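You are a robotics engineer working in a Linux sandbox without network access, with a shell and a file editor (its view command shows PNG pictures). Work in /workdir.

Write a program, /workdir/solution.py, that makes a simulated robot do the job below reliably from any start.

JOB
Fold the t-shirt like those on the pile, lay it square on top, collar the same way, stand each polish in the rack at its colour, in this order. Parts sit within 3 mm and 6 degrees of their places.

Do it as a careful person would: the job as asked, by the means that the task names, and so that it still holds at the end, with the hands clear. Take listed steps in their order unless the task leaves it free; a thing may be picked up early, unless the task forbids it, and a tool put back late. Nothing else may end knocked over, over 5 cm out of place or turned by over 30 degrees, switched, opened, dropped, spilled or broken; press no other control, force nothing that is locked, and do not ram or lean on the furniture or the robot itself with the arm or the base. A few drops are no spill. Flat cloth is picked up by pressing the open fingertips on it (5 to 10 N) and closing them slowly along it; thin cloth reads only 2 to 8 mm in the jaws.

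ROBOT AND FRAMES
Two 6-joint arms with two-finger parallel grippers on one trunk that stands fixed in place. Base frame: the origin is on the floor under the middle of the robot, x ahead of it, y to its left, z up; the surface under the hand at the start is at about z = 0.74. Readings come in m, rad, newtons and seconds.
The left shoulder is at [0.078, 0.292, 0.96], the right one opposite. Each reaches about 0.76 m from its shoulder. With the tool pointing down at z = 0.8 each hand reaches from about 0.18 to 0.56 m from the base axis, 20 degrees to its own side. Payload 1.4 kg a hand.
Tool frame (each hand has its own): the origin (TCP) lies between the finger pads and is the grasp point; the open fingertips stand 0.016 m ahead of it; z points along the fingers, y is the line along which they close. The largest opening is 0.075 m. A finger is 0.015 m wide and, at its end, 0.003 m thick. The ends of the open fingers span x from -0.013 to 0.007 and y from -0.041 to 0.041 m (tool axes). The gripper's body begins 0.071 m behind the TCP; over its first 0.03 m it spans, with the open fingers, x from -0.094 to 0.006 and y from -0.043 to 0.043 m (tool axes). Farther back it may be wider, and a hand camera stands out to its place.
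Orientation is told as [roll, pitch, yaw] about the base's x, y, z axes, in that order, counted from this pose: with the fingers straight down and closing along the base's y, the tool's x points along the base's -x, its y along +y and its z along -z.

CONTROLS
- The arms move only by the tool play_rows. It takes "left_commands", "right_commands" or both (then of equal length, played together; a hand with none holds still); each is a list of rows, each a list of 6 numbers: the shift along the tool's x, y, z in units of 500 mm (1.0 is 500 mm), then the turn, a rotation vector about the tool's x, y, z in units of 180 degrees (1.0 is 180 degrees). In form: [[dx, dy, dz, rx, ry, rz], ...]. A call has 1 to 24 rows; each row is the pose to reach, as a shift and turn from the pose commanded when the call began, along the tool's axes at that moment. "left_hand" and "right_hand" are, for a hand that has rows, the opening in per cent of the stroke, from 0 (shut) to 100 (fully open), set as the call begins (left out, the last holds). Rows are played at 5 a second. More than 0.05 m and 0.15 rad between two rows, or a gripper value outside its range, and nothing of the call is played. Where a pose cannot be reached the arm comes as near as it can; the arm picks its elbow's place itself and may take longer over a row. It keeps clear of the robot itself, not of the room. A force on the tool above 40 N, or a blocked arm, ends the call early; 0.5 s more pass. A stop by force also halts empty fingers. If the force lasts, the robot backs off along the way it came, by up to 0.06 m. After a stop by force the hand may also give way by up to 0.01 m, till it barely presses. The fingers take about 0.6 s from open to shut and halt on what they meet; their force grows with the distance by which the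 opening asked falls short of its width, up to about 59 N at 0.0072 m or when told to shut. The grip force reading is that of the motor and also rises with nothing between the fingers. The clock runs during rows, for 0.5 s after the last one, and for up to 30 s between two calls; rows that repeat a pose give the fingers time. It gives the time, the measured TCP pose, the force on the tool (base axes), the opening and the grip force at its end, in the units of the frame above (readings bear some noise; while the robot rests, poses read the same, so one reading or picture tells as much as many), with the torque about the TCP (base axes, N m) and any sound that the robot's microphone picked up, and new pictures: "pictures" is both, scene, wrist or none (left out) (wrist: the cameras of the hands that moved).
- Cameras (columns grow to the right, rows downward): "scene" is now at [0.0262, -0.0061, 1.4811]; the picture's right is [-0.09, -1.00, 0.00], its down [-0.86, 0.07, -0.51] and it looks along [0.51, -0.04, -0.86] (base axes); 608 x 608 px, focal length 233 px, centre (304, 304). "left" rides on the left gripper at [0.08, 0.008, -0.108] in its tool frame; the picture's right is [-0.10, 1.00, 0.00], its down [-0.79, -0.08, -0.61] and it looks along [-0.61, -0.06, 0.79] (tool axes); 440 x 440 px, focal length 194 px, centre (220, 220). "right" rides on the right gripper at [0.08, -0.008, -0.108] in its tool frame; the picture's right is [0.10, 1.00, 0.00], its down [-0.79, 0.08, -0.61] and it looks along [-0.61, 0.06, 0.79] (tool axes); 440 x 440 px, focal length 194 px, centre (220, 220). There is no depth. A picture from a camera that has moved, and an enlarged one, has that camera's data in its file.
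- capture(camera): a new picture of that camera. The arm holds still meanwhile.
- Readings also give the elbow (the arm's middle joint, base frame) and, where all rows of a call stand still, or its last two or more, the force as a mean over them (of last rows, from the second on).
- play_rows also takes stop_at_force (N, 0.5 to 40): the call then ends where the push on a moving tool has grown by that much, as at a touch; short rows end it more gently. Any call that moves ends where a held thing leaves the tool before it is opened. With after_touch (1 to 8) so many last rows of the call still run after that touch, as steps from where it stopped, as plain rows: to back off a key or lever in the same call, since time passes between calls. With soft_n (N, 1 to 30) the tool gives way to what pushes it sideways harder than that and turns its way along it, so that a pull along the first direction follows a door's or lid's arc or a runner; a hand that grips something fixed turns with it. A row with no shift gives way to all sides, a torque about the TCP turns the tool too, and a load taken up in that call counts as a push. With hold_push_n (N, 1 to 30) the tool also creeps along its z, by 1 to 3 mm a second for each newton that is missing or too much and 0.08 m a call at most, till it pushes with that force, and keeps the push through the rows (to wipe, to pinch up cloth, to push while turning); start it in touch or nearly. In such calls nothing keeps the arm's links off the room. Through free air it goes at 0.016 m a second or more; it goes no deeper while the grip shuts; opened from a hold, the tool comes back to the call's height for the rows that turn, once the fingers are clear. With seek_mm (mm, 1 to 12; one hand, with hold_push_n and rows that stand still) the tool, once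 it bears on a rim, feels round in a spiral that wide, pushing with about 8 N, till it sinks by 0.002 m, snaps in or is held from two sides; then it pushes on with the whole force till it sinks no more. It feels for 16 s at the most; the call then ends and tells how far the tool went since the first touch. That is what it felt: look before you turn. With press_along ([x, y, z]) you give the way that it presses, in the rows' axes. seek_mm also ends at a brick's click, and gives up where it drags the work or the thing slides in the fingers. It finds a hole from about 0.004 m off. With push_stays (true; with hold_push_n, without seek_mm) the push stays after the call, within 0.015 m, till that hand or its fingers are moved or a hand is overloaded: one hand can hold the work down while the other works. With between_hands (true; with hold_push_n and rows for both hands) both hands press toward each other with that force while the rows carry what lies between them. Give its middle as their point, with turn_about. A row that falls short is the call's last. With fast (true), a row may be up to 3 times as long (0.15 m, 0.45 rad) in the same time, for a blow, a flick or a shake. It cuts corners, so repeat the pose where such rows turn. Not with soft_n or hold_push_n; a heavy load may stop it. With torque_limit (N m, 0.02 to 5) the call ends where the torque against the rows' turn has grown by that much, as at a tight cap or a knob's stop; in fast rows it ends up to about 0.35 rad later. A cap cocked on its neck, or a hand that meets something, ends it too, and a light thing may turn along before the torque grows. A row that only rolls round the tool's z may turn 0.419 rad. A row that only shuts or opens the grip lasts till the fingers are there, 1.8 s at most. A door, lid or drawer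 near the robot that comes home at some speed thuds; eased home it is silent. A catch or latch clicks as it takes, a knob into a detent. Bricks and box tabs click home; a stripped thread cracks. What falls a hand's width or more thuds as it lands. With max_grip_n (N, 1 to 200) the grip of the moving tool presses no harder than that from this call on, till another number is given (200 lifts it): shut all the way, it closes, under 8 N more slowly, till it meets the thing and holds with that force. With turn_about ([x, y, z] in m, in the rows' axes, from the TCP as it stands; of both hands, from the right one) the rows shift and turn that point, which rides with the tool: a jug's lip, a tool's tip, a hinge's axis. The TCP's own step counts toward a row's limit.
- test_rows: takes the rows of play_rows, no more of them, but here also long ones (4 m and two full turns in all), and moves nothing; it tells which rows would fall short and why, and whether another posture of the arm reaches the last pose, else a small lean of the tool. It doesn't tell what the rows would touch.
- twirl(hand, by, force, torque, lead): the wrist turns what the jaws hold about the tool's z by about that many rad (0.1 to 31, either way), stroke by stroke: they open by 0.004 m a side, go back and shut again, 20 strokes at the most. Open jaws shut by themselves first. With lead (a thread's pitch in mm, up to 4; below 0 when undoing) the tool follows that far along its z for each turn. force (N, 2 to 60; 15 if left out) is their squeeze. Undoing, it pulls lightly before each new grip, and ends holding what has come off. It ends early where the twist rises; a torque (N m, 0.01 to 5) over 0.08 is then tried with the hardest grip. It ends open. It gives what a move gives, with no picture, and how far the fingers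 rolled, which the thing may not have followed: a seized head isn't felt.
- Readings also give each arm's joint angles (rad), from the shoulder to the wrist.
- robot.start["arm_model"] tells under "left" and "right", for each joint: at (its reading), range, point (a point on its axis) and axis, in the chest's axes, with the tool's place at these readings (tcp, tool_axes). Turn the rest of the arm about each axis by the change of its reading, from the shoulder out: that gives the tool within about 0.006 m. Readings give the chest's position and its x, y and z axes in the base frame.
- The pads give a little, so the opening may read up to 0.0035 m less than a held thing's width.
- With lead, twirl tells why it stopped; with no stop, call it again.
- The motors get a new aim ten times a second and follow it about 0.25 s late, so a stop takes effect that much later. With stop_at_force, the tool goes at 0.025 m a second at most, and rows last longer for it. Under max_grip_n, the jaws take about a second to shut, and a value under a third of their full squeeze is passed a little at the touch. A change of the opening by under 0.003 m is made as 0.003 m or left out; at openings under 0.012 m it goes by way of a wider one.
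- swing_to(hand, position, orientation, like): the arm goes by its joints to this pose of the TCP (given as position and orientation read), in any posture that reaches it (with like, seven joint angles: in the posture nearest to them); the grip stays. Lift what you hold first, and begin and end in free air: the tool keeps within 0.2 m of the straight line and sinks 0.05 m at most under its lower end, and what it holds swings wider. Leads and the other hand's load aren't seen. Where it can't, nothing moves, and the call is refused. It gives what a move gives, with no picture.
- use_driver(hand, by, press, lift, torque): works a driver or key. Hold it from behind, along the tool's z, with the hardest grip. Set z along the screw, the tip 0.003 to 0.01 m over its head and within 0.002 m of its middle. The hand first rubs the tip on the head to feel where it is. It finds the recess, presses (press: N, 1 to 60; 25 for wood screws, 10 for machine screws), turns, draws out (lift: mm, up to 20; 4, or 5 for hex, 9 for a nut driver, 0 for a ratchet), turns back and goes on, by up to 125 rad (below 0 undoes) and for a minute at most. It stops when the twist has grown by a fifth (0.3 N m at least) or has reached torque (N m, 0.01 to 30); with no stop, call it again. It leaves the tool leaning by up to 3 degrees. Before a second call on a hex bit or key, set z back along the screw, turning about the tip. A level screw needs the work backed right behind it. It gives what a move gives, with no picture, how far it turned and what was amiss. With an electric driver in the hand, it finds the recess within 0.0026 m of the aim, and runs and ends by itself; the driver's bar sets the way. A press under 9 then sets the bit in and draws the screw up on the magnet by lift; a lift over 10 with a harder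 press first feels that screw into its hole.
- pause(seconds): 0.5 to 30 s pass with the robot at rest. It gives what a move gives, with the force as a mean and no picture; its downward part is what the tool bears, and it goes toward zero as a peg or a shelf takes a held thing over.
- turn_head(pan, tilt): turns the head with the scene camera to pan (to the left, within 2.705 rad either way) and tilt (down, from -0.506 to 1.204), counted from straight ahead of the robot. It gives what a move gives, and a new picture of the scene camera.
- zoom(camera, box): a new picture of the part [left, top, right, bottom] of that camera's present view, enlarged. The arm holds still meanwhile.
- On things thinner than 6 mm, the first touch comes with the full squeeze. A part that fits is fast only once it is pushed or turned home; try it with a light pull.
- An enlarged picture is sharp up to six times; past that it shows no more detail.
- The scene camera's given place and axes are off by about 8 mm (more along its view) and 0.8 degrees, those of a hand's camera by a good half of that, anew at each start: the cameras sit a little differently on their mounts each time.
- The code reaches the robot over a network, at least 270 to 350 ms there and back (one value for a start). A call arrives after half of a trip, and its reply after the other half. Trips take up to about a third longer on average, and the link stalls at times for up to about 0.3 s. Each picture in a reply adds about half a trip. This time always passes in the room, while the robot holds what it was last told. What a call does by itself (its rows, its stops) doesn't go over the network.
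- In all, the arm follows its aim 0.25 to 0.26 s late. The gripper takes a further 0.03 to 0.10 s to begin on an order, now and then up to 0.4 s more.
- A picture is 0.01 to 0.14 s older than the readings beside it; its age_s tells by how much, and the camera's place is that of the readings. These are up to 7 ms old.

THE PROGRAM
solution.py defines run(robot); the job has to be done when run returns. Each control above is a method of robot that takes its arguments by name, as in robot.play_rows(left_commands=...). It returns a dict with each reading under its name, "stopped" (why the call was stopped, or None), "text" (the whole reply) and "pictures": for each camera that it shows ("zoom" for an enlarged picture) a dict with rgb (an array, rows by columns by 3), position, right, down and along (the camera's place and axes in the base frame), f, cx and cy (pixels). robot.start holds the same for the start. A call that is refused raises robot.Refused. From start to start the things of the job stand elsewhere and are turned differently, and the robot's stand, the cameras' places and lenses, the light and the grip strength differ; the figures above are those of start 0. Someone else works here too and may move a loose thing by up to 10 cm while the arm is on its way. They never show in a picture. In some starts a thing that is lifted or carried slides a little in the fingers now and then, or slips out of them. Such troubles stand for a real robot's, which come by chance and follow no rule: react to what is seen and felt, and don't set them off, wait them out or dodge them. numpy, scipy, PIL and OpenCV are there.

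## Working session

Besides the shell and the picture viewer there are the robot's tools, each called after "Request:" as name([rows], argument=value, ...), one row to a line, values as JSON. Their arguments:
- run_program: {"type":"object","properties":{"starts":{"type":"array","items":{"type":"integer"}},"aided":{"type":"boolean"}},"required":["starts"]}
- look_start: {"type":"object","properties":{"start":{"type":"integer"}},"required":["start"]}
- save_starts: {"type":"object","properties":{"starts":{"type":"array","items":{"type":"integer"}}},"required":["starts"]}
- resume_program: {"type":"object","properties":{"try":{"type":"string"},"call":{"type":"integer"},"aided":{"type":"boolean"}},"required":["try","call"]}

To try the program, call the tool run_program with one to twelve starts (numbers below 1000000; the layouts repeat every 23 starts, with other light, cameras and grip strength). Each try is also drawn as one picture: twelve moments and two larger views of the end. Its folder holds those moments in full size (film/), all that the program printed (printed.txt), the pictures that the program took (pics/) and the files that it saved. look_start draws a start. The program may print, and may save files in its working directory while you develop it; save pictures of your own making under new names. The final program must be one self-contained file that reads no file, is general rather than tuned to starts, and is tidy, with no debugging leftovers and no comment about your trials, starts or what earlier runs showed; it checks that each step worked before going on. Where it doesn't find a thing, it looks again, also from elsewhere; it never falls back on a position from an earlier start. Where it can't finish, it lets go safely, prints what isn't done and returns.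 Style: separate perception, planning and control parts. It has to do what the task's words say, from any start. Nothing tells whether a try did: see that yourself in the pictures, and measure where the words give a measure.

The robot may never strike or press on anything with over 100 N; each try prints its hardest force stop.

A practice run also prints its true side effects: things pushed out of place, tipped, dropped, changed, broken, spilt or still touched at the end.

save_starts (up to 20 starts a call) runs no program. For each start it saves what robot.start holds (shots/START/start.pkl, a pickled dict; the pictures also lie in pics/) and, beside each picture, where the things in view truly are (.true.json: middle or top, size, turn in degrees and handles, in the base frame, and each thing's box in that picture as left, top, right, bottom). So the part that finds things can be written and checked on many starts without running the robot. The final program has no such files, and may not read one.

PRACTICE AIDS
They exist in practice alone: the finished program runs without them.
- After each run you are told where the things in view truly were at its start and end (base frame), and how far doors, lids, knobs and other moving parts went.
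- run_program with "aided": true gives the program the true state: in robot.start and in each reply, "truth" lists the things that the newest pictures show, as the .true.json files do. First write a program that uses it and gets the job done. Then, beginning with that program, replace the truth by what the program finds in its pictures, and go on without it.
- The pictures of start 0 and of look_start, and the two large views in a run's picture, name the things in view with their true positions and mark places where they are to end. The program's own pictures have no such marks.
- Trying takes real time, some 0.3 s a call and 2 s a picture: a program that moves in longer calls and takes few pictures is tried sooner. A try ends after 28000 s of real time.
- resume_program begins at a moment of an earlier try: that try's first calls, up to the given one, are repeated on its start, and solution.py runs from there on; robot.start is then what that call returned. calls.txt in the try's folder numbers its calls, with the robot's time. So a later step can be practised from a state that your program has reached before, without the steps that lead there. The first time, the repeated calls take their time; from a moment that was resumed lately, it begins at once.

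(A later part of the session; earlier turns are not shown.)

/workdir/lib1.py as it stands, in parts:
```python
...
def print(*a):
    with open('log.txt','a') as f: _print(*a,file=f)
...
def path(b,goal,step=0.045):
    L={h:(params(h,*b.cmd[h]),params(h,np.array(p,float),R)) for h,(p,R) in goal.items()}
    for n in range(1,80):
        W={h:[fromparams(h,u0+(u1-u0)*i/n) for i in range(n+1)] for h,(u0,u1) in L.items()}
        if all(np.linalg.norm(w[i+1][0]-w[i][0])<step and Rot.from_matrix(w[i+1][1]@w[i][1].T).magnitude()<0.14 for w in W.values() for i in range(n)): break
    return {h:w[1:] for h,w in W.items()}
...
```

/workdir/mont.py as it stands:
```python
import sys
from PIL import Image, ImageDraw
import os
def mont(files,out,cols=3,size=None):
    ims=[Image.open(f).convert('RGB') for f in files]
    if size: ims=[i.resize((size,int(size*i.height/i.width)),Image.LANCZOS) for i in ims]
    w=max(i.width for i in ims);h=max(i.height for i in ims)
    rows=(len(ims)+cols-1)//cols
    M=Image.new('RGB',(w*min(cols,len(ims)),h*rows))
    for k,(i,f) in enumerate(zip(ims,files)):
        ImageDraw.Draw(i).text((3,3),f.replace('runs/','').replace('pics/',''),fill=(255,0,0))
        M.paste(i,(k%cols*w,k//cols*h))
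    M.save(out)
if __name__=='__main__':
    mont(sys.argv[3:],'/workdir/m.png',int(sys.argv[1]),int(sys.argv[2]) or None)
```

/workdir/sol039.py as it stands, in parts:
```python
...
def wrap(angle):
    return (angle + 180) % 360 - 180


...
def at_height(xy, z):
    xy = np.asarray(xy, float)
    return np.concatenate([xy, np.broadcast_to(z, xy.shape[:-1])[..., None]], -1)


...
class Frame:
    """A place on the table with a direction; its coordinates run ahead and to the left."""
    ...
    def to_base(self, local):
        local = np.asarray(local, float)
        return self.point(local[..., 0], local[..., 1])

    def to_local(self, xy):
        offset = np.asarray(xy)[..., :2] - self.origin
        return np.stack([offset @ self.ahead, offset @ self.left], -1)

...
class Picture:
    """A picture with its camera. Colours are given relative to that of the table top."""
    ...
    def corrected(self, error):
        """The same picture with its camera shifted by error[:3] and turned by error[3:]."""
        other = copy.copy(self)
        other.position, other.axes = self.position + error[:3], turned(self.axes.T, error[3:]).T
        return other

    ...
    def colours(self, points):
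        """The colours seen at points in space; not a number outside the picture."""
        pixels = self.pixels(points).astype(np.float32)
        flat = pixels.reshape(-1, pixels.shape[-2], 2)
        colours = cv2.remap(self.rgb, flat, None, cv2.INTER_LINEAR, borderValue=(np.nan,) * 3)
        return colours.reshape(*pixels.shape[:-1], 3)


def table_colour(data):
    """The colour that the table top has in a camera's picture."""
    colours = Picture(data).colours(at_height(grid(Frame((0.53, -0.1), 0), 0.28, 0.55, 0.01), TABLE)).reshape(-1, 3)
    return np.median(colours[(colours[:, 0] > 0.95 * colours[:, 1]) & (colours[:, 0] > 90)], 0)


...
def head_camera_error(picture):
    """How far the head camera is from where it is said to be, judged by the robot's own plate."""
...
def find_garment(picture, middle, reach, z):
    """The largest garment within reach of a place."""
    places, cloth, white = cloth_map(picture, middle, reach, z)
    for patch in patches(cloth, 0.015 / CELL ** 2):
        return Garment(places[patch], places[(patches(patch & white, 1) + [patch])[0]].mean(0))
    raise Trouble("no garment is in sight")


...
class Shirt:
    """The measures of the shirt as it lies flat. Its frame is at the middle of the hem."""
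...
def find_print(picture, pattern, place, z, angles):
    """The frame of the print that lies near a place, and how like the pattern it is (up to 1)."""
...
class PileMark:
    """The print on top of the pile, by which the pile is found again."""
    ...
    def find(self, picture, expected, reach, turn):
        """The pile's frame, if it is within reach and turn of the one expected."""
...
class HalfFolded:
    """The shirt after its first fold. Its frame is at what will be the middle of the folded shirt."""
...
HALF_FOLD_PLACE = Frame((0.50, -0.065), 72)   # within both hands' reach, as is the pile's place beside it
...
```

Request:
run_program(starts=[3036,3037,3038,3039,3040,3041,3042,3043,3044,3045,3046,3047])

```text
start 3036: the program ran to its end; ended at 621 s after 277 calls; force stops 0; side effects: none; picture: runs/039_start3036/film.png
truly, at the start (base frame, m): green t-shirt middle [0.524, -0.14, 0.742], its own corners (two of the hem, then the upper outer ends) [[0.264, 0.042, 0.742], [0.264, -0.322, 0.743], [0.651, -0.415, 0.743], [0.651, 0.134, 0.743]], the middle of its top edge [0.748, -0.14, 0.742], 100% lying open; party rack middle [0.665, 0.279, 0.75], turned -38.0 degrees; party polish middle [0.597, 0.154, 0.766], turned -81.0 degrees; party polish middle [0.514, 0.343, 0.766], turned 145.0 degrees; party polish middle [0.514, 0.15, 0.766], turned -52.0 degrees; party polish middle [0.415, 0.123, 0.766], turned -143.0 degrees; party polish middle [0.452, 0.228, 0.766], turned 179.0 degrees
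truly, at the end (base frame, m): green t-shirt middle [0.466, -0.561, 0.796], its own corners (two of the hem, then the upper outer ends) [[0.574, -0.519, 0.783], [0.577, -0.58, 0.783], [0.475, -0.519, 0.782], [0.489, -0.577, 0.801]], the middle of its top edge [0.586, -0.559, 0.785], 27% lying open; party rack middle [0.653, 0.281, 0.75], turned -39.0 degrees; party polish middle [0.633, 0.336, 0.776], turned -64.0 degrees; party polish middle [0.672, 0.305, 0.776], turned 139.0 degrees; party polish middle [0.711, 0.274, 0.776], turned -37.0 degrees; party polish middle [0.619, 0.28, 0.776], turned -121.0 degrees; party polish middle [0.659, 0.249, 0.776], turned -176.0 degrees; folded green t-shirt middle [0.478, -0.565, 0.771], turned -85.0 degrees; folded green t-shirt middle [0.485, -0.567, 0.75], turned -85.0 degrees
Done: getting ready.
Done: making room for the shirt.
Done: folding the shirt onto the pile.
Done: leaving the pile in its place.
Done: standing the polishes in the rack.

start 3037: the program ran to its end; ended at 557 s after 249 calls; force stops 0; side effects: none; picture: runs/039_start3037/film.png
truly, at the start (base frame, m): green t-shirt middle [0.474, -0.14, 0.742], its own corners (two of the hem, then the upper outer ends) [[0.214, 0.042, 0.742], [0.214, -0.322, 0.743], [0.601, -0.415, 0.743], [0.601, 0.134, 0.743]], the middle of its top edge [0.698, -0.14, 0.742], 100% lying open; party rack middle [0.635, 0.263, 0.75], turned -119.0 degrees; party polish middle [0.43, 0.134, 0.766], turned -119.0 degrees; party polish middle [0.46, 0.405, 0.766], turned -133.0 degrees; party polish middle [0.395, 0.313, 0.766], turned 53.0 degrees; party polish middle [0.4, 0.182, 0.766], turned -104.0 degrees; party polish middle [0.423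, 0.23, 0.766], turned 84.0 degrees
truly, at the end (base frame, m): green t-shirt middle [0.418, -0.562, 0.794], its own corners (two of the hem, then the upper outer ends) [[0.538, -0.561, 0.783], [0.513, -0.628, 0.783], [0.452, -0.536, 0.782], [0.426, -0.591, 0.8]], the middle of its top edge [0.531, -0.601, 0.79], 28% lying open; party rack middle [0.623, 0.265, 0.75], turned -118.0 degrees; party polish middle [0.675, 0.294, 0.776], turned -58.0 degrees; party polish middle [0.651, 0.25, 0.776], turned -152.0 degrees; party polish middle [0.627, 0.206, 0.776], turned 43.0 degrees; party polish middle [0.617, 0.297, 0.776], turned -127.0 degrees; party polish middle [0.593, 0.253, 0.776], turned 89.0 degrees; folded green t-shirt middle [0.42, -0.566, 0.771], turned -106.0 degrees; folded green t-shirt middle [0.422, -0.571, 0.75], turned -106.0 degrees
Done: getting ready.
Done: making room for the shirt.
Done: folding the shirt onto the pile.
Done: leaving the pile in its place.
Done: standing the polishes in the rack.

start 3038: the program ran to its end; ended at 599 s after 275 calls; force stops 0; side effects: none; picture: runs/039_start3038/film.png
truly, at the start (base frame, m): green t-shirt middle [0.524, -0.14, 0.742], its own corners (two of the hem, then the upper outer ends) [[0.264, 0.042, 0.742], [0.264, -0.322, 0.743], [0.651, -0.415, 0.743], [0.651, 0.134, 0.743]], the middle of its top edge [0.748, -0.14, 0.742], 100% lying open; party rack middle [0.618, 0.291, 0.75], turned 122.0 degrees; party polish middle [0.403, 0.13, 0.766], turned -125.0 degrees; party polish middle [0.461, 0.251, 0.766], turned -101.0 degrees; party polish middle [0.411, 0.31, 0.766], turned 132.0 degrees; party polish middle [0.454, 0.127, 0.766], turned 166.0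 degrees; party polish middle [0.299, 0.149, 0.766], turned 95.0 degrees
truly, at the end (base frame, m): green t-shirt middle [0.405, -0.549, 0.794], its own corners (two of the hem, then the upper outer ends) [[0.517, -0.503, 0.783], [0.507, -0.567, 0.783], [0.429, -0.516, 0.782], [0.437, -0.578, 0.798]], the middle of its top edge [0.523, -0.573, 0.789], 29% lying open; party rack middle [0.609, 0.291, 0.75], turned 121.0 degrees; party polish middle [0.608, 0.232, 0.776], turned -135.0 degrees; party polish middle [0.582, 0.275, 0.776], turned -86.0 degrees; party polish middle [0.556, 0.318, 0.776], turned 142.0 degrees; party polish middle [0.639, 0.28, 0.776], turned -171.0 degrees; party polish middle [0.613, 0.323, 0.776], turned 157.0 degrees; folded green t-shirt middle [0.415, -0.558, 0.771], turned -96.0 degrees; folded green t-shirt middle [0.417, -0.563, 0.75], turned -97.0 degrees
Done: getting ready.
Done: making room for the shirt.
Done: folding the shirt onto the pile.
Done: leaving the pile in its place.
Done: standing the polishes in the rack.

start 3039: the program ran to its end; ended at 582 s after 263 calls; force stops 0; side effects: none; picture: runs/039_start3039/film.png
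truly, at the start (base frame, m): green t-shirt middle [0.524, -0.19, 0.742], its own corners (two of the hem, then the upper outer ends) [[0.264, -0.008, 0.742], [0.264, -0.372, 0.743], [0.651, -0.465, 0.743], [0.651, 0.084, 0.743]], the middle of its top edge [0.748, -0.19, 0.742], 100% lying open; party rack middle [0.646, 0.189, 0.75], turned -76.0 degrees; party polish middle [0.464, 0.069, 0.766], turned 118.0 degrees; party polish middle [0.522, 0.242, 0.766], turned 92.0 degrees; party polish middle [0.411, 0.251, 0.766], turned 106.0 degrees; party polish middle [0.507, 0.193, 0.766], turned -79.0 degrees; party polish middle [0.322, 0.104, 0.766], turned -50.0 degrees
truly, at the end (base frame, m): green t-shirt middle [0.443, -0.6, 0.794], its own corners (two of the hem, then the upper outer ends) [[0.54, -0.595, 0.783], [0.551, -0.668, 0.781], [0.472, -0.56, 0.782], [0.463, -0.622, 0.798]], the middle of its top edge [0.559, -0.626, 0.783], 28% lying open; party rack middle [0.632, 0.193, 0.75], turned -76.0 degrees; party polish middle [0.651, 0.249, 0.776], turned 141.0 degrees; party polish middle [0.663, 0.2, 0.776], turned 20.0 degrees; party polish middle [0.675, 0.152, 0.776], turned 93.0 degrees; party polish middle [0.606, 0.212, 0.776], turned -75.0 degrees; party polish middle [0.618, 0.164, 0.776], turned -6.0 degrees; folded green t-shirt middle [0.441, -0.594, 0.771], turned -98.0 degrees; folded green t-shirt middle [0.442, -0.603, 0.75], turned -99.0 degrees
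Done: getting ready.
Done: making room for the shirt.
Done: folding the shirt onto the pile.
Done: leaving the pile in its place.
Done: standing the polishes in the rack.

start 3040: the program ran to its end; ended at 596 s after 265 calls; force stops 0; side effects: none; picture: runs/039_start3040/film.png
truly, at the start (base frame, m): green t-shirt middle [0.474, -0.19, 0.742], its own corners (two of the hem, then the upper outer ends) [[0.214, -0.008, 0.742], [0.214, -0.372, 0.743], [0.601, -0.464, 0.743], [0.601, 0.084, 0.743]], the middle of its top edge [0.698, -0.19, 0.742], 100% lying open; party rack middle [0.582, 0.183, 0.75], turned -103.0 degrees; party polish middle [0.456, 0.105, 0.766], turned 20.0 degrees; party polish middle [0.439, 0.251, 0.766], turned 99.0 degrees; party polish middle [0.379, 0.299, 0.766], turned -127.0 degrees; party polish middle [0.391, 0.2, 0.766], turned 173.0 degrees; party polish middle [0.296, 0.148, 0.766], turned 142.0 degrees
truly, at the end (base frame, m): green t-shirt middle [0.429, -0.611, 0.794], its own corners (two of the hem, then the upper outer ends) [[0.551, -0.611, 0.783], [0.534, -0.674, 0.783], [0.467, -0.585, 0.782], [0.43, -0.644, 0.8]], the middle of its top edge [0.54, -0.655, 0.792], 28% lying open; party rack middle [0.566, 0.187, 0.75], turned -103.0 degrees; party polish middle [0.608, 0.228, 0.776], turned 37.0 degrees; party polish middle [0.596, 0.179, 0.776], turned 94.0 degrees; party polish middle [0.585, 0.131, 0.776], turned -143.0 degrees; party polish middle [0.552, 0.216, 0.776], turned 178.0 degrees; party polish middle [0.541, 0.167, 0.776], turned -179.0 degrees; folded green t-shirt middle [0.435, -0.614, 0.771], turned -107.0 degrees; folded green t-shirt middle [0.436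, -0.62, 0.75], turned -108.0 degrees
Done: getting ready.
Done: making room for the shirt.
Done: folding the shirt onto the pile.
Done: leaving the pile in its place.
Done: standing the polishes in the rack.

start 3041: the program ran to its end; ended at 616 s after 271 calls; force stops 0; side effects: none; picture: runs/039_start3041/film.png
truly, at the start (base frame, m): green t-shirt middle [0.474, -0.14, 0.742], its own corners (two of the hem, then the upper outer ends) [[0.214, 0.042, 0.742], [0.214, -0.322, 0.743], [0.601, -0.415, 0.743], [0.601, 0.134, 0.743]], the middle of its top edge [0.698, -0.14, 0.742], 100% lying open; party rack middle [0.706, 0.308, 0.75], turned 113.0 degrees; party polish middle [0.354, 0.146, 0.766], turned -64.0 degrees; party polish middle [0.568, 0.283, 0.766], turned 169.0 degrees; party polish middle [0.23, 0.141, 0.766], turned 128.0 degrees; party polish middle [0.492, 0.351, 0.766], turned 132.0 degrees; party polish middle [0.48, 0.203, 0.766], turned 23.0 degrees
truly, at the end (base frame, m): green t-shirt middle [0.439, -0.569, 0.796], its own corners (two of the hem, then the upper outer ends) [[0.556, -0.608, 0.783], [0.5, -0.625, 0.783], [0.444, -0.522, 0.782], [0.463, -0.625, 0.792]], the middle of its top edge [0.529, -0.652, 0.795], 27% lying open; party rack middle [0.692, 0.309, 0.75], turned 113.0 degrees; party polish middle [0.683, 0.251, 0.776], turned -17.0 degrees; party polish middle [0.663, 0.297, 0.776], turned 172.0 degrees; party polish middle [0.643, 0.343, 0.776], turned -121.0 degrees; party polish middle [0.721, 0.294, 0.776], turned 115.0 degrees; party polish middle [0.701, 0.34, 0.776], turned 59.0 degrees; folded green t-shirt middle [0.45, -0.571, 0.771], turned -118.0 degrees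; folded green t-shirt middle [0.452, -0.57, 0.75], turned -119.0 degrees
Done: getting ready.
Done: making room for the shirt.
Not done: folding the shirt onto the pile (the shirt does not lie neatly on the pile).
Done: leaving the pile in its place.
Done: standing the polishes in the rack.

start 3042: the program ran to its end; ended at 625 s after 277 calls; force stops 0; side effects: none; picture: runs/039_start3042/film.png
truly, at the start (base frame, m): green t-shirt middle [0.474, -0.14, 0.742], its own corners (two of the hem, then the upper outer ends) [[0.214, 0.042, 0.742], [0.214, -0.322, 0.743], [0.601, -0.415, 0.743], [0.601, 0.134, 0.743]], the middle of its top edge [0.698, -0.14, 0.742], 100% lying open; party rack middle [0.658, 0.25, 0.75], turned -2.0 degrees; party polish middle [0.483, 0.172, 0.766], turned 52.0 degrees; party polish middle [0.375, 0.39, 0.766], turned -83.0 degrees; party polish middle [0.322, 0.253, 0.766], turned 37.0 degrees; party polish middle [0.446, 0.102, 0.766], turned 98.0 degrees; party polish middle [0.302, 0.154, 0.766], turned -87.0 degrees
truly, at the end (base frame, m): green t-shirt middle [0.395, -0.552, 0.794], its own corners (two of the hem, then the upper outer ends) [[0.508, -0.569, 0.783], [0.488, -0.6, 0.783], [0.436, -0.532, 0.782], [0.407, -0.595, 0.801]], the middle of its top edge [0.503, -0.608, 0.793], 28% lying open; party rack middle [0.641, 0.252, 0.75], turned -1.0 degrees; party polish middle [0.591, 0.284, 0.776], turned 78.0 degrees; party polish middle [0.641, 0.283, 0.776], turned -101.0 degrees; party polish middle [0.691, 0.282, 0.776], turned 95.0 degrees; party polish middle [0.615, 0.232, 0.776], turned 120.0 degrees; party polish middle [0.665, 0.231, 0.776], turned -60.0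 degrees; folded green t-shirt middle [0.403, -0.56, 0.771], turned -109.0 degrees; folded green t-shirt middle [0.405, -0.561, 0.75], turned -110.0 degrees
Done: getting ready.
Done: making room for the shirt.
Done: folding the shirt onto the pile.
Done: leaving the pile in its place.
Done: standing the polishes in the rack.

start 3043: the program ran to its end; ended at 614 s after 276 calls; force stops 0; side effects: none; picture: runs/039_start3043/film.png
truly, at the start (base frame, m): green t-shirt middle [0.474, -0.14, 0.742], its own corners (two of the hem, then the upper outer ends) [[0.214, 0.042, 0.742], [0.214, -0.322, 0.743], [0.601, -0.415, 0.743], [0.601, 0.134, 0.743]], the middle of its top edge [0.698, -0.14, 0.742], 100% lying open; party rack middle [0.586, 0.323, 0.75], turned -94.0 degrees; party polish middle [0.423, 0.164, 0.766], turned -18.0 degrees; party polish middle [0.482, 0.243, 0.766], turned -123.0 degrees; party polish middle [0.269, 0.148, 0.766], turned 21.0 degrees; party polish middle [0.353, 0.166, 0.766], turned -58.0 degrees; party polish middle [0.32, 0.108, 0.766], turned -174.0 degrees
truly, at the end (base frame, m): green t-shirt middle [0.399, -0.55, 0.797], its own corners (two of the hem, then the upper outer ends) [[0.463, -0.473, 0.787], [0.495, -0.525, 0.783], [0.391, -0.511, 0.782], [0.448, -0.563, 0.8]], the middle of its top edge [0.514, -0.522, 0.788], 27% lying open; party rack middle [0.568, 0.324, 0.75], turned -93.0 degrees; party polish middle [0.602, 0.372, 0.776], turned 7.0 degrees; party polish middle [0.599, 0.323, 0.776], turned -114.0 degrees; party polish middle [0.596, 0.273, 0.776], turned 96.0 degrees; party polish middle [0.549, 0.351, 0.776], turned -30.0 degrees; party polish middle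 [0.546, 0.3, 0.776], turned -147.0 degrees; folded green t-shirt middle [0.413, -0.555, 0.771], turned -69.0 degrees; folded green t-shirt middle [0.418, -0.554, 0.75], turned -72.0 degrees
Done: getting ready.
Done: making room for the shirt.
Done: folding the shirt onto the pile.
Done: leaving the pile in its place.
Done: standing the polishes in the rack.

start 3044: the program ran to its end; ended at 627 s after 290 calls; force stops 0; side effects: none; picture: runs/039_start3044/film.png
truly, at the start (base frame, m): green t-shirt middle [0.524, -0.19, 0.742], its own corners (two of the hem, then the upper outer ends) [[0.264, -0.008, 0.742], [0.264, -0.372, 0.743], [0.651, -0.465, 0.743], [0.651, 0.084, 0.743]], the middle of its top edge [0.748, -0.19, 0.742], 100% lying open; party rack middle [0.63, 0.266, 0.75], turned 125.0 degrees; party polish middle [0.51, 0.017, 0.766], turned -118.0 degrees; party polish middle [0.456, 0.251, 0.766], turned -107.0 degrees; party polish middle [0.364, 0.285, 0.766], turned 77.0 degrees; party polish middle [0.504, 0.138, 0.766], turned -107.0 degrees; party polish middle [0.33, 0.126, 0.766], turned 34.0 degrees
truly, at the end (base frame, m): green t-shirt middle [0.437, -0.611, 0.795], its own corners (two of the hem, then the upper outer ends) [[0.552, -0.583, 0.783], [0.552, -0.657, 0.783], [0.455, -0.586, 0.783], [0.458, -0.633, 0.801]], the middle of its top edge [0.552, -0.622, 0.788], 28% lying open; party rack middle [0.62, 0.266, 0.75], turned 123.0 degrees; party polish middle [0.622, 0.208, 0.776], turned -92.0 degrees; party polish middle [0.594, 0.25, 0.776], turned -115.0 degrees; party polish middle [0.566, 0.291, 0.776], turned 89.0 degrees; party polish middle [0.651, 0.257, 0.776], turned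 -92.0 degrees; party polish middle [0.623, 0.299, 0.776], turned 47.0 degrees; folded green t-shirt middle [0.444, -0.617, 0.771], turned -90.0 degrees; folded green t-shirt middle [0.445, -0.62, 0.75], turned -91.0 degrees
Done: getting ready.
Done: making room for the shirt.
Done: folding the shirt onto the pile.
Done: leaving the pile in its place.
Done: standing the polishes in the rack.

start 3045: the program ran to its end; ended at 622 s after 282 calls; force stops 0; side effects: none; picture: runs/039_start3045/film.png
truly, at the start (base frame, m): green t-shirt middle [0.524, -0.14, 0.742], its own corners (two of the hem, then the upper outer ends) [[0.264, 0.042, 0.742], [0.264, -0.322, 0.743], [0.651, -0.414, 0.743], [0.651, 0.134, 0.743]], the middle of its top edge [0.748, -0.14, 0.742], 100% lying open; party rack middle [0.65, 0.244, 0.75], turned -108.0 degrees; party polish middle [0.386, 0.123, 0.766], turned -107.0 degrees; party polish middle [0.456, 0.318, 0.766], turned 63.0 degrees; party polish middle [0.354, 0.316, 0.766], turned -2.0 degrees; party polish middle [0.526, 0.242, 0.766], turned 148.0 degrees; party polish middle [0.423, 0.267, 0.766], turned 16.0 degrees
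truly, at the end (base frame, m): green t-shirt middle [0.52, -0.568, 0.796], its own corners (two of the hem, then the upper outer ends) [[0.651, -0.569, 0.784], [0.607, -0.618, 0.783], [0.548, -0.551, 0.782], [0.546, -0.604, 0.8]], the middle of its top edge [0.624, -0.631, 0.786], 28% lying open; party rack middle [0.636, 0.246, 0.75], turned -109.0 degrees; party polish middle [0.682, 0.283, 0.776], turned -84.0 degrees; party polish middle [0.664, 0.236, 0.776], turned 63.0 degrees; party polish middle [0.649, 0.189, 0.776], turned -14.0 degrees; party polish middle [0.623, 0.277, 0.776], turned 152.0 degrees; party polish middle [0.607, 0.229, 0.776], turned 9.0 degrees; folded green t-shirt middle [0.52, -0.575, 0.771], turned -113.0 degrees; folded green t-shirt middle [0.518, -0.572, 0.75], turned -115.0 degrees
Done: getting ready.
Done: making room for the shirt.
Done: folding the shirt onto the pile.
Done: leaving the pile in its place.
Done: standing the polishes in the rack.

start 3046: the program ran to its end; ended at 529 s after 234 calls; force stops 0; side effects: none; picture: runs/039_start3046/film.png
truly, at the start (base frame, m): green t-shirt middle [0.524, -0.09, 0.742], its own corners (two of the hem, then the upper outer ends) [[0.264, 0.092, 0.742], [0.264, -0.272, 0.743], [0.651, -0.365, 0.743], [0.651, 0.184, 0.743]], the middle of its top edge [0.748, -0.09, 0.742], 100% lying open; party rack middle [0.652, 0.314, 0.75], turned -72.0 degrees; party polish middle [0.467, 0.113, 0.766], turned -75.0 degrees; party polish middle [0.435, 0.194, 0.766], turned 32.0 degrees; party polish middle [0.282, 0.239, 0.766], turned -25.0 degrees; party polish middle [0.524, 0.233, 0.766], turned -41.0 degrees; party polish middle [0.339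, 0.287, 0.766], turned 15.0 degrees
truly, at the end (base frame, m): green t-shirt middle [0.45, -0.489, 0.795], its own corners (two of the hem, then the upper outer ends) [[0.564, -0.441, 0.783], [0.554, -0.502, 0.783], [0.462, -0.444, 0.782], [0.475, -0.525, 0.791]], the middle of its top edge [0.566, -0.469, 0.789], 27% lying open; party rack middle [0.637, 0.313, 0.75], turned -71.0 degrees; party polish middle [0.649, 0.37, 0.776], turned -44.0 degrees; party polish middle [0.666, 0.324, 0.776], turned 52.0 degrees; party polish middle [0.682, 0.277, 0.776], turned 53.0 degrees; party polish middle [0.609, 0.33, 0.776], turned -30.0 degrees; party polish middle [0.625, 0.283, 0.776], turned 16.0 degrees; folded green t-shirt middle [0.458, -0.491, 0.771], turned -79.0 degrees; folded green t-shirt middle [0.463, -0.485, 0.75], turned -81.0 degrees
Done: getting ready.
Done: making room for the shirt.
Done: folding the shirt onto the pile.
Done: leaving the pile in its place.
Done: standing the polishes in the rack.

start 3047: the program ran to its end; ended at 666 s after 295 calls; force stops 0; side effects: none; picture: runs/039_start3047/film.png
truly, at the start (base frame, m): green t-shirt middle [0.474, -0.14, 0.742], its own corners (two of the hem, then the upper outer ends) [[0.214, 0.042, 0.742], [0.214, -0.322, 0.743], [0.601, -0.415, 0.743], [0.601, 0.134, 0.743]], the middle of its top edge [0.698, -0.14, 0.742], 100% lying open; party rack middle [0.578, 0.295, 0.75], turned -33.0 degrees; party polish middle [0.42, 0.113, 0.766], turned -82.0 degrees; party polish middle [0.444, 0.299, 0.766], turned -147.0 degrees; party polish middle [0.265, 0.218, 0.766], turned 102.0 degrees; party polish middle [0.353, 0.131, 0.766], turned -52.0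 degrees; party polish middle [0.225, 0.142, 0.766], turned -95.0 degrees
truly, at the end (base frame, m): green t-shirt middle [0.477, -0.571, 0.795], its own corners (two of the hem, then the upper outer ends) [[0.547, -0.471, 0.783], [0.552, -0.52, 0.783], [0.46, -0.526, 0.782], [0.531, -0.577, 0.796]], the middle of its top edge [0.586, -0.511, 0.781], 28% lying open; party rack middle [0.569, 0.296, 0.75], turned -32.0 degrees; party polish middle [0.543, 0.349, 0.776], turned -50.0 degrees; party polish middle [0.586, 0.322, 0.776], turned -145.0 degrees; party polish middle [0.628, 0.295, 0.776], turned 174.0 degrees; party polish middle [0.537, 0.291, 0.776], turned -23.0 degrees; party polish middle [0.579, 0.264, 0.776], turned -15.0 degrees; folded green t-shirt middle [0.482, -0.572, 0.771], turned -54.0 degrees; folded green t-shirt middle [0.487, -0.579, 0.75], turned -56.0 degrees
Done: getting ready.
Done: making room for the shirt.
Done: folding the shirt onto the pile.
Done: leaving the pile in its place.
Done: standing the polishes in the rack.
```

```bash
cd /workdir; ls runs/039_start3041 runs/039_start3041/film; ls runs/039_start3041/pics | grep -v json | tr '\n' ' '; cat runs/039_start3041/pics/0*_right.json | head -30
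```

```text
runs/039_start3041:
calls.txt
film
film.png
pics
printed.txt
solution.py

runs/039_start3041/film:
00_0s.png
01_27s.png
02_57s.png
03_86s.png
04_111s.png
05_142s.png
06_201s.png
07_251s.png
08_318s.png
09_402s.png
10_499s.png
11_616s.png
000_left.png 000_right.png 000_scene.png 002_scene.png 004_zoom.png 007_left.png 009_left.png 012_left.png 014_left.png 017_left.png 022_right.png 024_right.png 027_right.png 030_right.png 032_right.png 037_zoom.png 039_zoom.png 043_left.png 044_zoom.png 051_left.png 052_zoom.png 060_zoom.png 063_left.png 064_zoom.png 070_left.png 071_zoom.png 079_zoom.png 081_zoom.png 085_zoom.png 102_zoom.png 104_zoom.png 106_right.png 123_right.png 137_right.png 150_right.png 152_zoom.png 156_zoom.png 171_right.png 187_right.png 198_right.png 215_right.png 217_right.png 220_zoom.png 222_left.png 223_zoom.png 229_left.png 230_zoom.png 240_zoom.png 242_left.png 243_zoom.png 248_left.png 249_zoom.png 259_zoom.png 261_left.png 262_zoom.png 268_left.png 269_zoom.png 277_zoom.png 279_left.png 280_zoom.png 286_left.png 287_zoom.png 296_zoom.png 299_left.png 300_zoom.png 305_left.png 306_zoom.png 314_zoom.png {"position": [0.1916, -0.0379, 1.0691], "right": [-0.0995, 0.995, 0.007], "down": [0.7888, 0.0746, 0.6101], "along": [0.6065, 0.0663, -0.7923], "f": 193.6, "cx": 220.0, "cy": 220.0, "age_s": 0.025}{"position": [0.2889, -0.2341, 1.023], "right": [-0.4284, 0.9036, 0.003], "down": [0.7158, 0.3374, 0.6113], "along": [0.5514, 0.2641, -0.7913], "f": 193.6, "cx": 220.0, "cy": 220.0, "age_s": 0.023}{"position": [0.3842, 0.0493, 0.9846], "right": [0.6953, 0.7128, 0.0923], "down": [0.5184, -0.5862, 0.6226], "along": [0.4978, -0.3851, -0.7771], "f": 193.6, "cx": 220.0, "cy": 220.0, "age_s": 0.024}{"position": [0.4314, -0.154, 0.9052], "right": [-0.4474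, 0.8932, -0.0443], "down": [0.3302, 0.211, 0.9201], "along": [0.8311, 0.3971, -0.3894], "f": 193.6, "cx": 220.0, "cy": 220.0, "age_s": 0.028}{"position": [0.5756, -0.3585, 0.9828], "right": [-0.9601, -0.095, -0.263], "down": [-0.235, 0.784, 0.5746], "along": [0.1516, 0.6135, -0.7751], "f": 193.6, "cx": 220.0, "cy": 220.0, "age_s": 0.033}{"position": [0.2021, -0.2969, 1.1467], "right": [-0.4342, 0.9007, -0.0124], "down": [0.5371, 0.2699, 0.7991], "along": [0.7231, 0.3403, -0.6011], "f": 193.6, "cx": 220.0, "cy": 220.0, "age_s": 0.023}
```

View /workdir/runs/039_start3041/film.png

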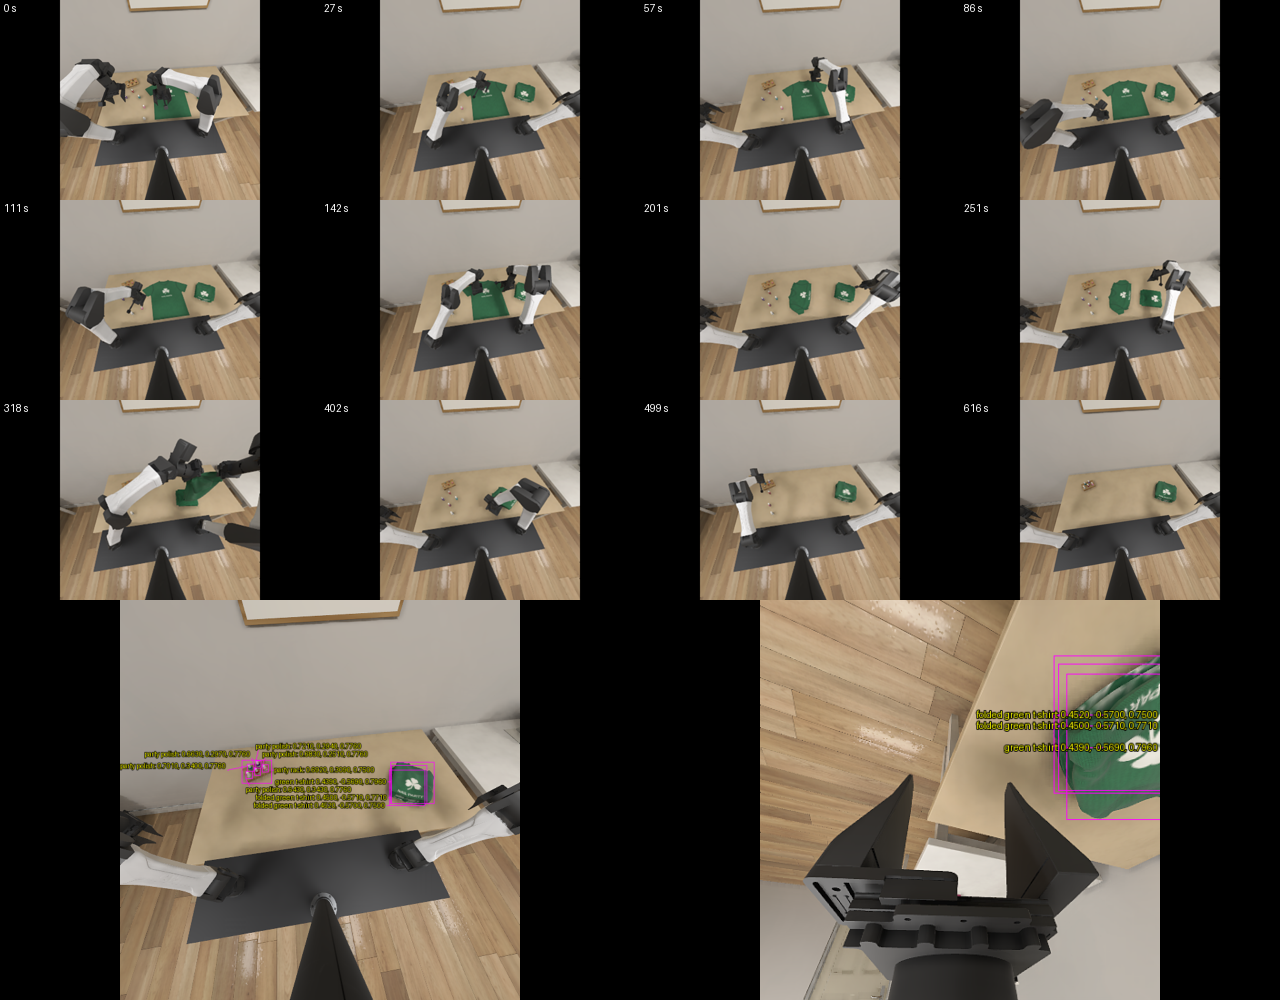

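```bash
cd /workdir && cat > rv.py <<'E'
# rectified top views of the pile from the right camera (as laid / at the end), aligned on the print
import sys,glob,json,os,numpy as np,cv2,importlib
from PIL import Image, ImageDraw
S=importlib.import_module('sol039')
def load(f):
    d=json.load(open(f[:-3]+'json')); d['rgb']=np.array(Image.open(f).convert('RGB')); return d
def views(d):
    P=sorted(f for f in glob.glob(d+'/pics/*.png'))
    names=[os.path.basename(f)[4:-4] for f in P]
    R=[i for i,n in enumerate(names) if n=='right'][6:]
    last=R[-1]
    # first right picture after the last pair of head zooms that precede a right picture
    laid=[i for i in R if names[i-1]=='zoom' and names[i-2]=='zoom'][-1]
    return P[laid],P[last],P[[i for i,n in enumerate(names) if n=='zoom'][0]],P[R[0]-0]
def top(f,z=0.797):
    d=load(f); col=np.percentile(d['rgb'].reshape(-1,3),85,axis=0); p=S.Picture(d,1.0)
    return p
if __name__=='__main__':
    ims=[]
    for d in sorted(sum([glob.glob('runs/'+a) for a in sys.argv[2:]],[])):
        laid,last,z0,_=views(d)
        f=laid if sys.argv[1]=='laid' else last
        dz=load(z0); sc=load(sorted(glob.glob(d+'/pics/*_scene.png'))[1]); pz=S.Picture(dz,S.table_colour(sc)).corrected(S.head_camera_error(S.Picture(sc,S.table_colour(sc))))
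        sh=S.Shirt(pz,S.find_garment(pz,(0.5,-0.14),(0.36,0.4),S.CLOTH_TOP))
        col=S.table_colour(load(sorted(glob.glob(d+'/pics/*_right.png'))[1]))
        p=S.Picture(load(f),col)
        c=p.position[:2]
        fr=S.PileMark(sh.pattern,S.LAID_TOP,S.LAID_PRINT).find(p,S.Frame(c,0),0.2,180) or S.Frame(c,0)
        r=0.2; g=fr.to_base(np.stack(np.mgrid[r:-r:400j,r:-r:400j],-1))
        im=np.clip(np.nan_to_num(p.colours(S.at_height(g,0.795)))*[230,200,160],0,255).astype(np.uint8).copy()
        for a in(-1,1):
            for b in(-1,1): cv2.circle(im,(int(200-b*107.5),int(200-a*122)),2,(255,0,0),-1)
        I=Image.fromarray(im); ImageDraw.Draw(I).text((3,3),d[5:]+' '+os.path.basename(f),fill=(255,0,0)); ims.append(I)
    M=Image.new('RGB',(400*min(4,len(ims)),400*((len(ims)+3)//4)))
    for k,I in enumerate(ims): M.paste(I,(k%4*400,k//4*400))
    M.save('m.png')
E
python3 rv.py laid '039_*' && cp m.png m0.png && python3 rv.py end '039_*'
```

```text
(no output)
```

View /workdir/m.png

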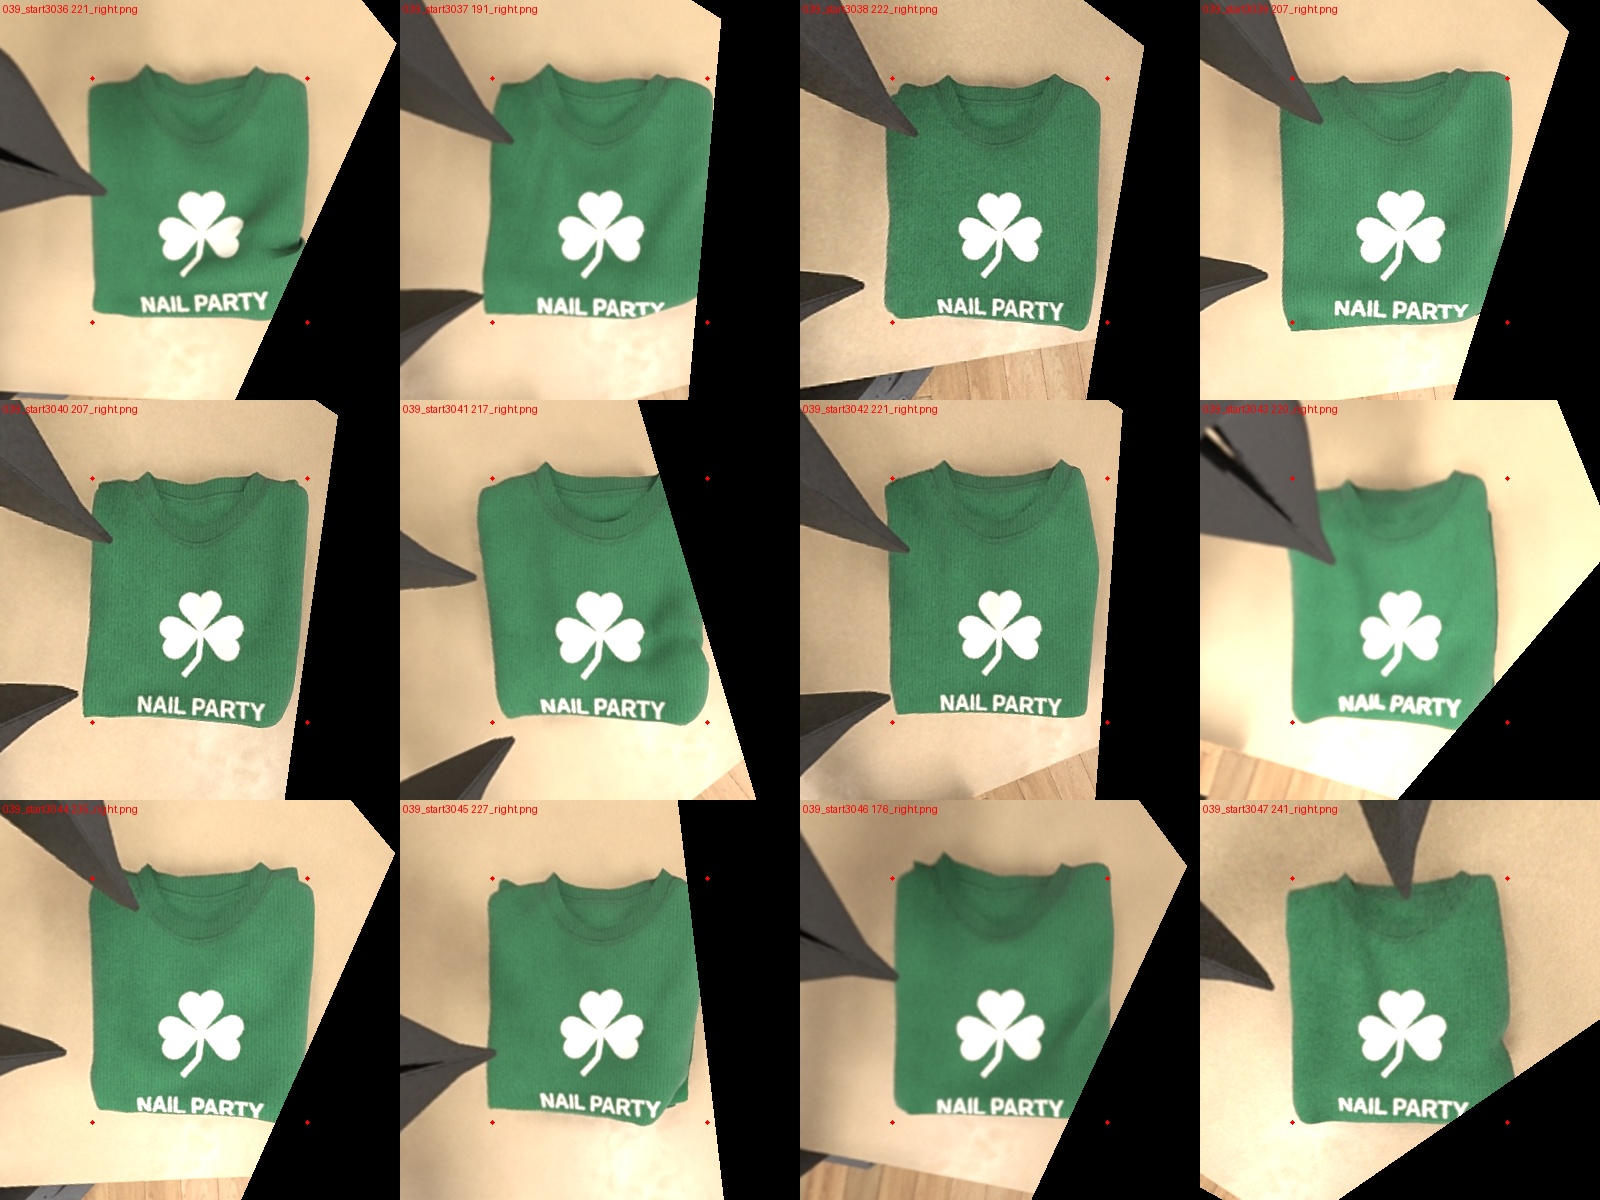

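```bash
cd /workdir && P=runs/039_start3041/pics; python3 - <<'E'
from PIL import Image
im=Image.open('/workdir/runs/039_start3041/film/11_616s.png'); print(im.size)
E
python3 mont.py 3 530 $P/152_zoom.png $P/171_right.png $P/187_right.png $P/198_right.png $P/215_right.png $P/217_right.png
cat > tr.py <<'E'
import numpy as np
D={3036:([0.466,-0.561],[0.586,-0.559],[0.478,-0.565],-85),3037:([0.418,-0.562],[0.531,-0.601],[0.42,-0.566],-106),3038:([0.405,-0.549],[0.523,-0.573],[0.415,-0.558],-96),3039:([0.443,-0.6],[0.559,-0.626],[0.441,-0.594],-98),3040:([0.429,-0.611],[0.54,-0.655],[0.435,-0.614],-107),3041:([0.439,-0.569],[0.529,-0.652],[0.45,-0.571],-118),3042:([0.395,-0.552],[0.503,-0.608],[0.403,-0.56],-109),3043:([0.399,-0.55],[0.514,-0.522],[0.413,-0.555],-69),3044:([0.437,-0.611],[0.552,-0.622],[0.444,-0.617],-90),3045:([0.52,-0.568],[0.624,-0.631],[0.52,-0.575],-113),3046:([0.45,-0.489],[0.566,-0.469],[0.458,-0.491],-79),3047:([0.477,-0.571],[0.586,-0.511],[0.482,-0.572],-54)}
for k,(c,n,p,a) in D.items():
    a=np.radians(a+90); R=np.array([[np.cos(a),np.sin(a)],[-np.sin(a),np.cos(a)]])
    print(k,(1000*R@(np.array(c)-p)).round(),(1000*R@(np.array(n)-p)).round())
E
python3 tr.py
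```

```text
(640, 400)
3036 [-12.   5.] [108.  -3.]
3037 [-3.  3.] [116.  -3.]
3038 [-11.   8.] [109.  -4.]
3039 [ 3. -6.] [121. -15.]
3040 [-7.  1.] [112.  -9.]
3041 [-11.  -3.] [108. -34.]
3042 [-10.   5.] [110. -13.]
3043 [-11.  10.] [106.  -5.]
3044 [-7.  6.] [108.  -5.]
3045 [-3.  6.] [118. -11.]
3046 [-7.  3.] [110.   1.]
3047 [-3.  4.] [120. -12.]
```

View /workdir/m.png

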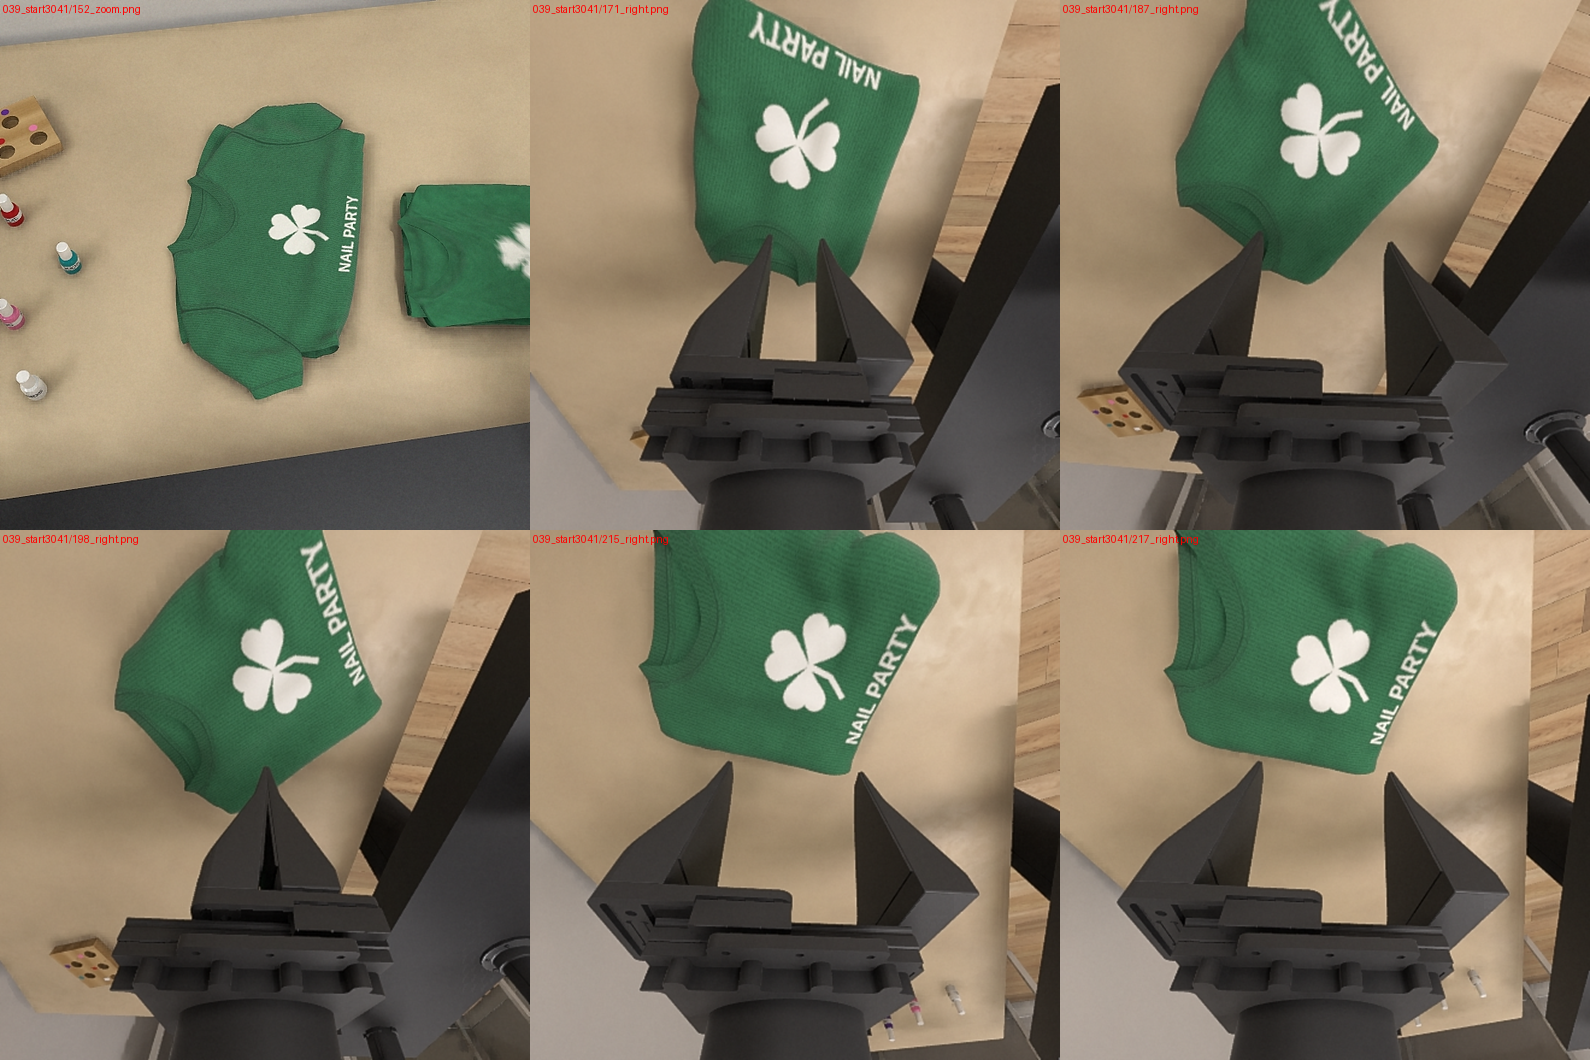

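```bash
cd /workdir && cat > t57.py <<'E'
import sys,glob,os,numpy as np,importlib,cv2,pickle
from PIL import Image, ImageDraw
from t30 import U
from rv import load,views
S=importlib.import_module('sol039')
NECK={3036:-3,3037:-3,3038:-4,3039:-15,3040:-9,3041:-34,3042:-13,3043:-5,3044:-5,3045:-11,3046:1,3047:-12}
def rect(p,fr,z,r=0.3,n=400):
    g=fr.to_base(np.stack(np.mgrid[r:-r:n*1j,r:-r:n*1j],-1))
    return np.clip(np.nan_to_num(p.colours(S.at_height(g,z)))*[230,200,160],0,255).astype(np.uint8).copy()
out=[];ims=[]
for d in sorted(glob.glob('runs/039_*')):
    P=sorted(glob.glob(d+'/pics/*.png')); laid,last,z0,_=views(d); i=P.index(laid)
    sc=load(sorted(glob.glob(d+'/pics/*_scene.png'))[1]); col=S.table_colour(sc); err=S.head_camera_error(S.Picture(sc,col))
    pz=S.Picture(load(z0),col).corrected(err)
    sh=S.Shirt(pz,S.find_garment(pz,(0.5,-0.14),(0.36,0.4),S.CLOTH_TOP))
    p=S.Picture(load(P[i-2]),col).corrected(err)
    g=S.find_garment(p,S.HALF_FOLD_PLACE.origin,(0.36,0.3),0.748); h=S.HalfFolded(p,g,sh)
    e,_=S.find_print(p,sh.pattern,g.emblem,0.748,np.arange(0,360,6))
    k=int(d[-4:]); print(k,'frame',h.frame.row.round(3),'print-frame',round(S.wrap(e.angle-h.frame.angle),1),'emb',(1000*h.frame.to_local(e.origin)).round(),'len',round(h.length,3),'neck',NECK[k])
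    im=rect(p,h.frame,0.748)
    for a in (0.075,-0.1): cv2.circle(im,(int(200-0.11/0.3*200),int(200-a/0.3*200)),3,(255,0,0),-1)
    cv2.line(im,(200,0),(200,400),(255,255,0),1)
    I=Image.fromarray(im); ImageDraw.Draw(I).text((3,3),f'{k} neck {NECK[k]}',fill=(255,0,0)); ims.append(I)
M=Image.new('RGB',(1600,1200))
for k,I in enumerate(ims): M.paste(I,(k%4*400,k//4*400))
M.save('m.png')
E
python3 t57.py
```

```text
3036 frame [ 0.505 -0.062 72.093] print-frame 0.0 emb [-45.  -0.] len 0.241 neck -3
3037 frame [ 0.505 -0.06  71.586] print-frame 0.4 emb [-43.  -1.] len 0.248 neck -3
3038 frame [ 0.5   -0.058 71.96 ] print-frame -0.4 emb [-44.  -0.] len 0.246 neck -4
3039 frame [ 0.503 -0.061 73.135] print-frame -1.8 emb [-39.  -1.] len 0.25 neck -15
3040 frame [ 0.504 -0.058 71.94 ] print-frame -0.5 emb [-47.   0.] len 0.244 neck -9
3041 frame [ 0.502 -0.063 74.35 ] print-frame -1.5 emb [-39.  -0.] len 0.25 neck -34
3042 frame [ 0.505 -0.056 71.447] print-frame -0.3 emb [-43.  -0.] len 0.249 neck -13
3043 frame [ 0.502 -0.058 72.887] print-frame -1.5 emb [-41.  -1.] len 0.247 neck -5
3044 frame [ 0.504 -0.058 72.05 ] print-frame 0.7 emb [-47.  -0.] len 0.243 neck -5
3045 frame [ 0.503 -0.056 71.57 ] print-frame 0.4 emb [-42.  -0.] len 0.248 neck -11
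3046 frame [ 0.507 -0.052 72.447] print-frame 0.2 emb [-46.   0.] len 0.245 neck 1
3047 frame [ 0.501 -0.068 72.03 ] print-frame -1.1 emb [-35.  -0.] len 0.253 neck -12
```

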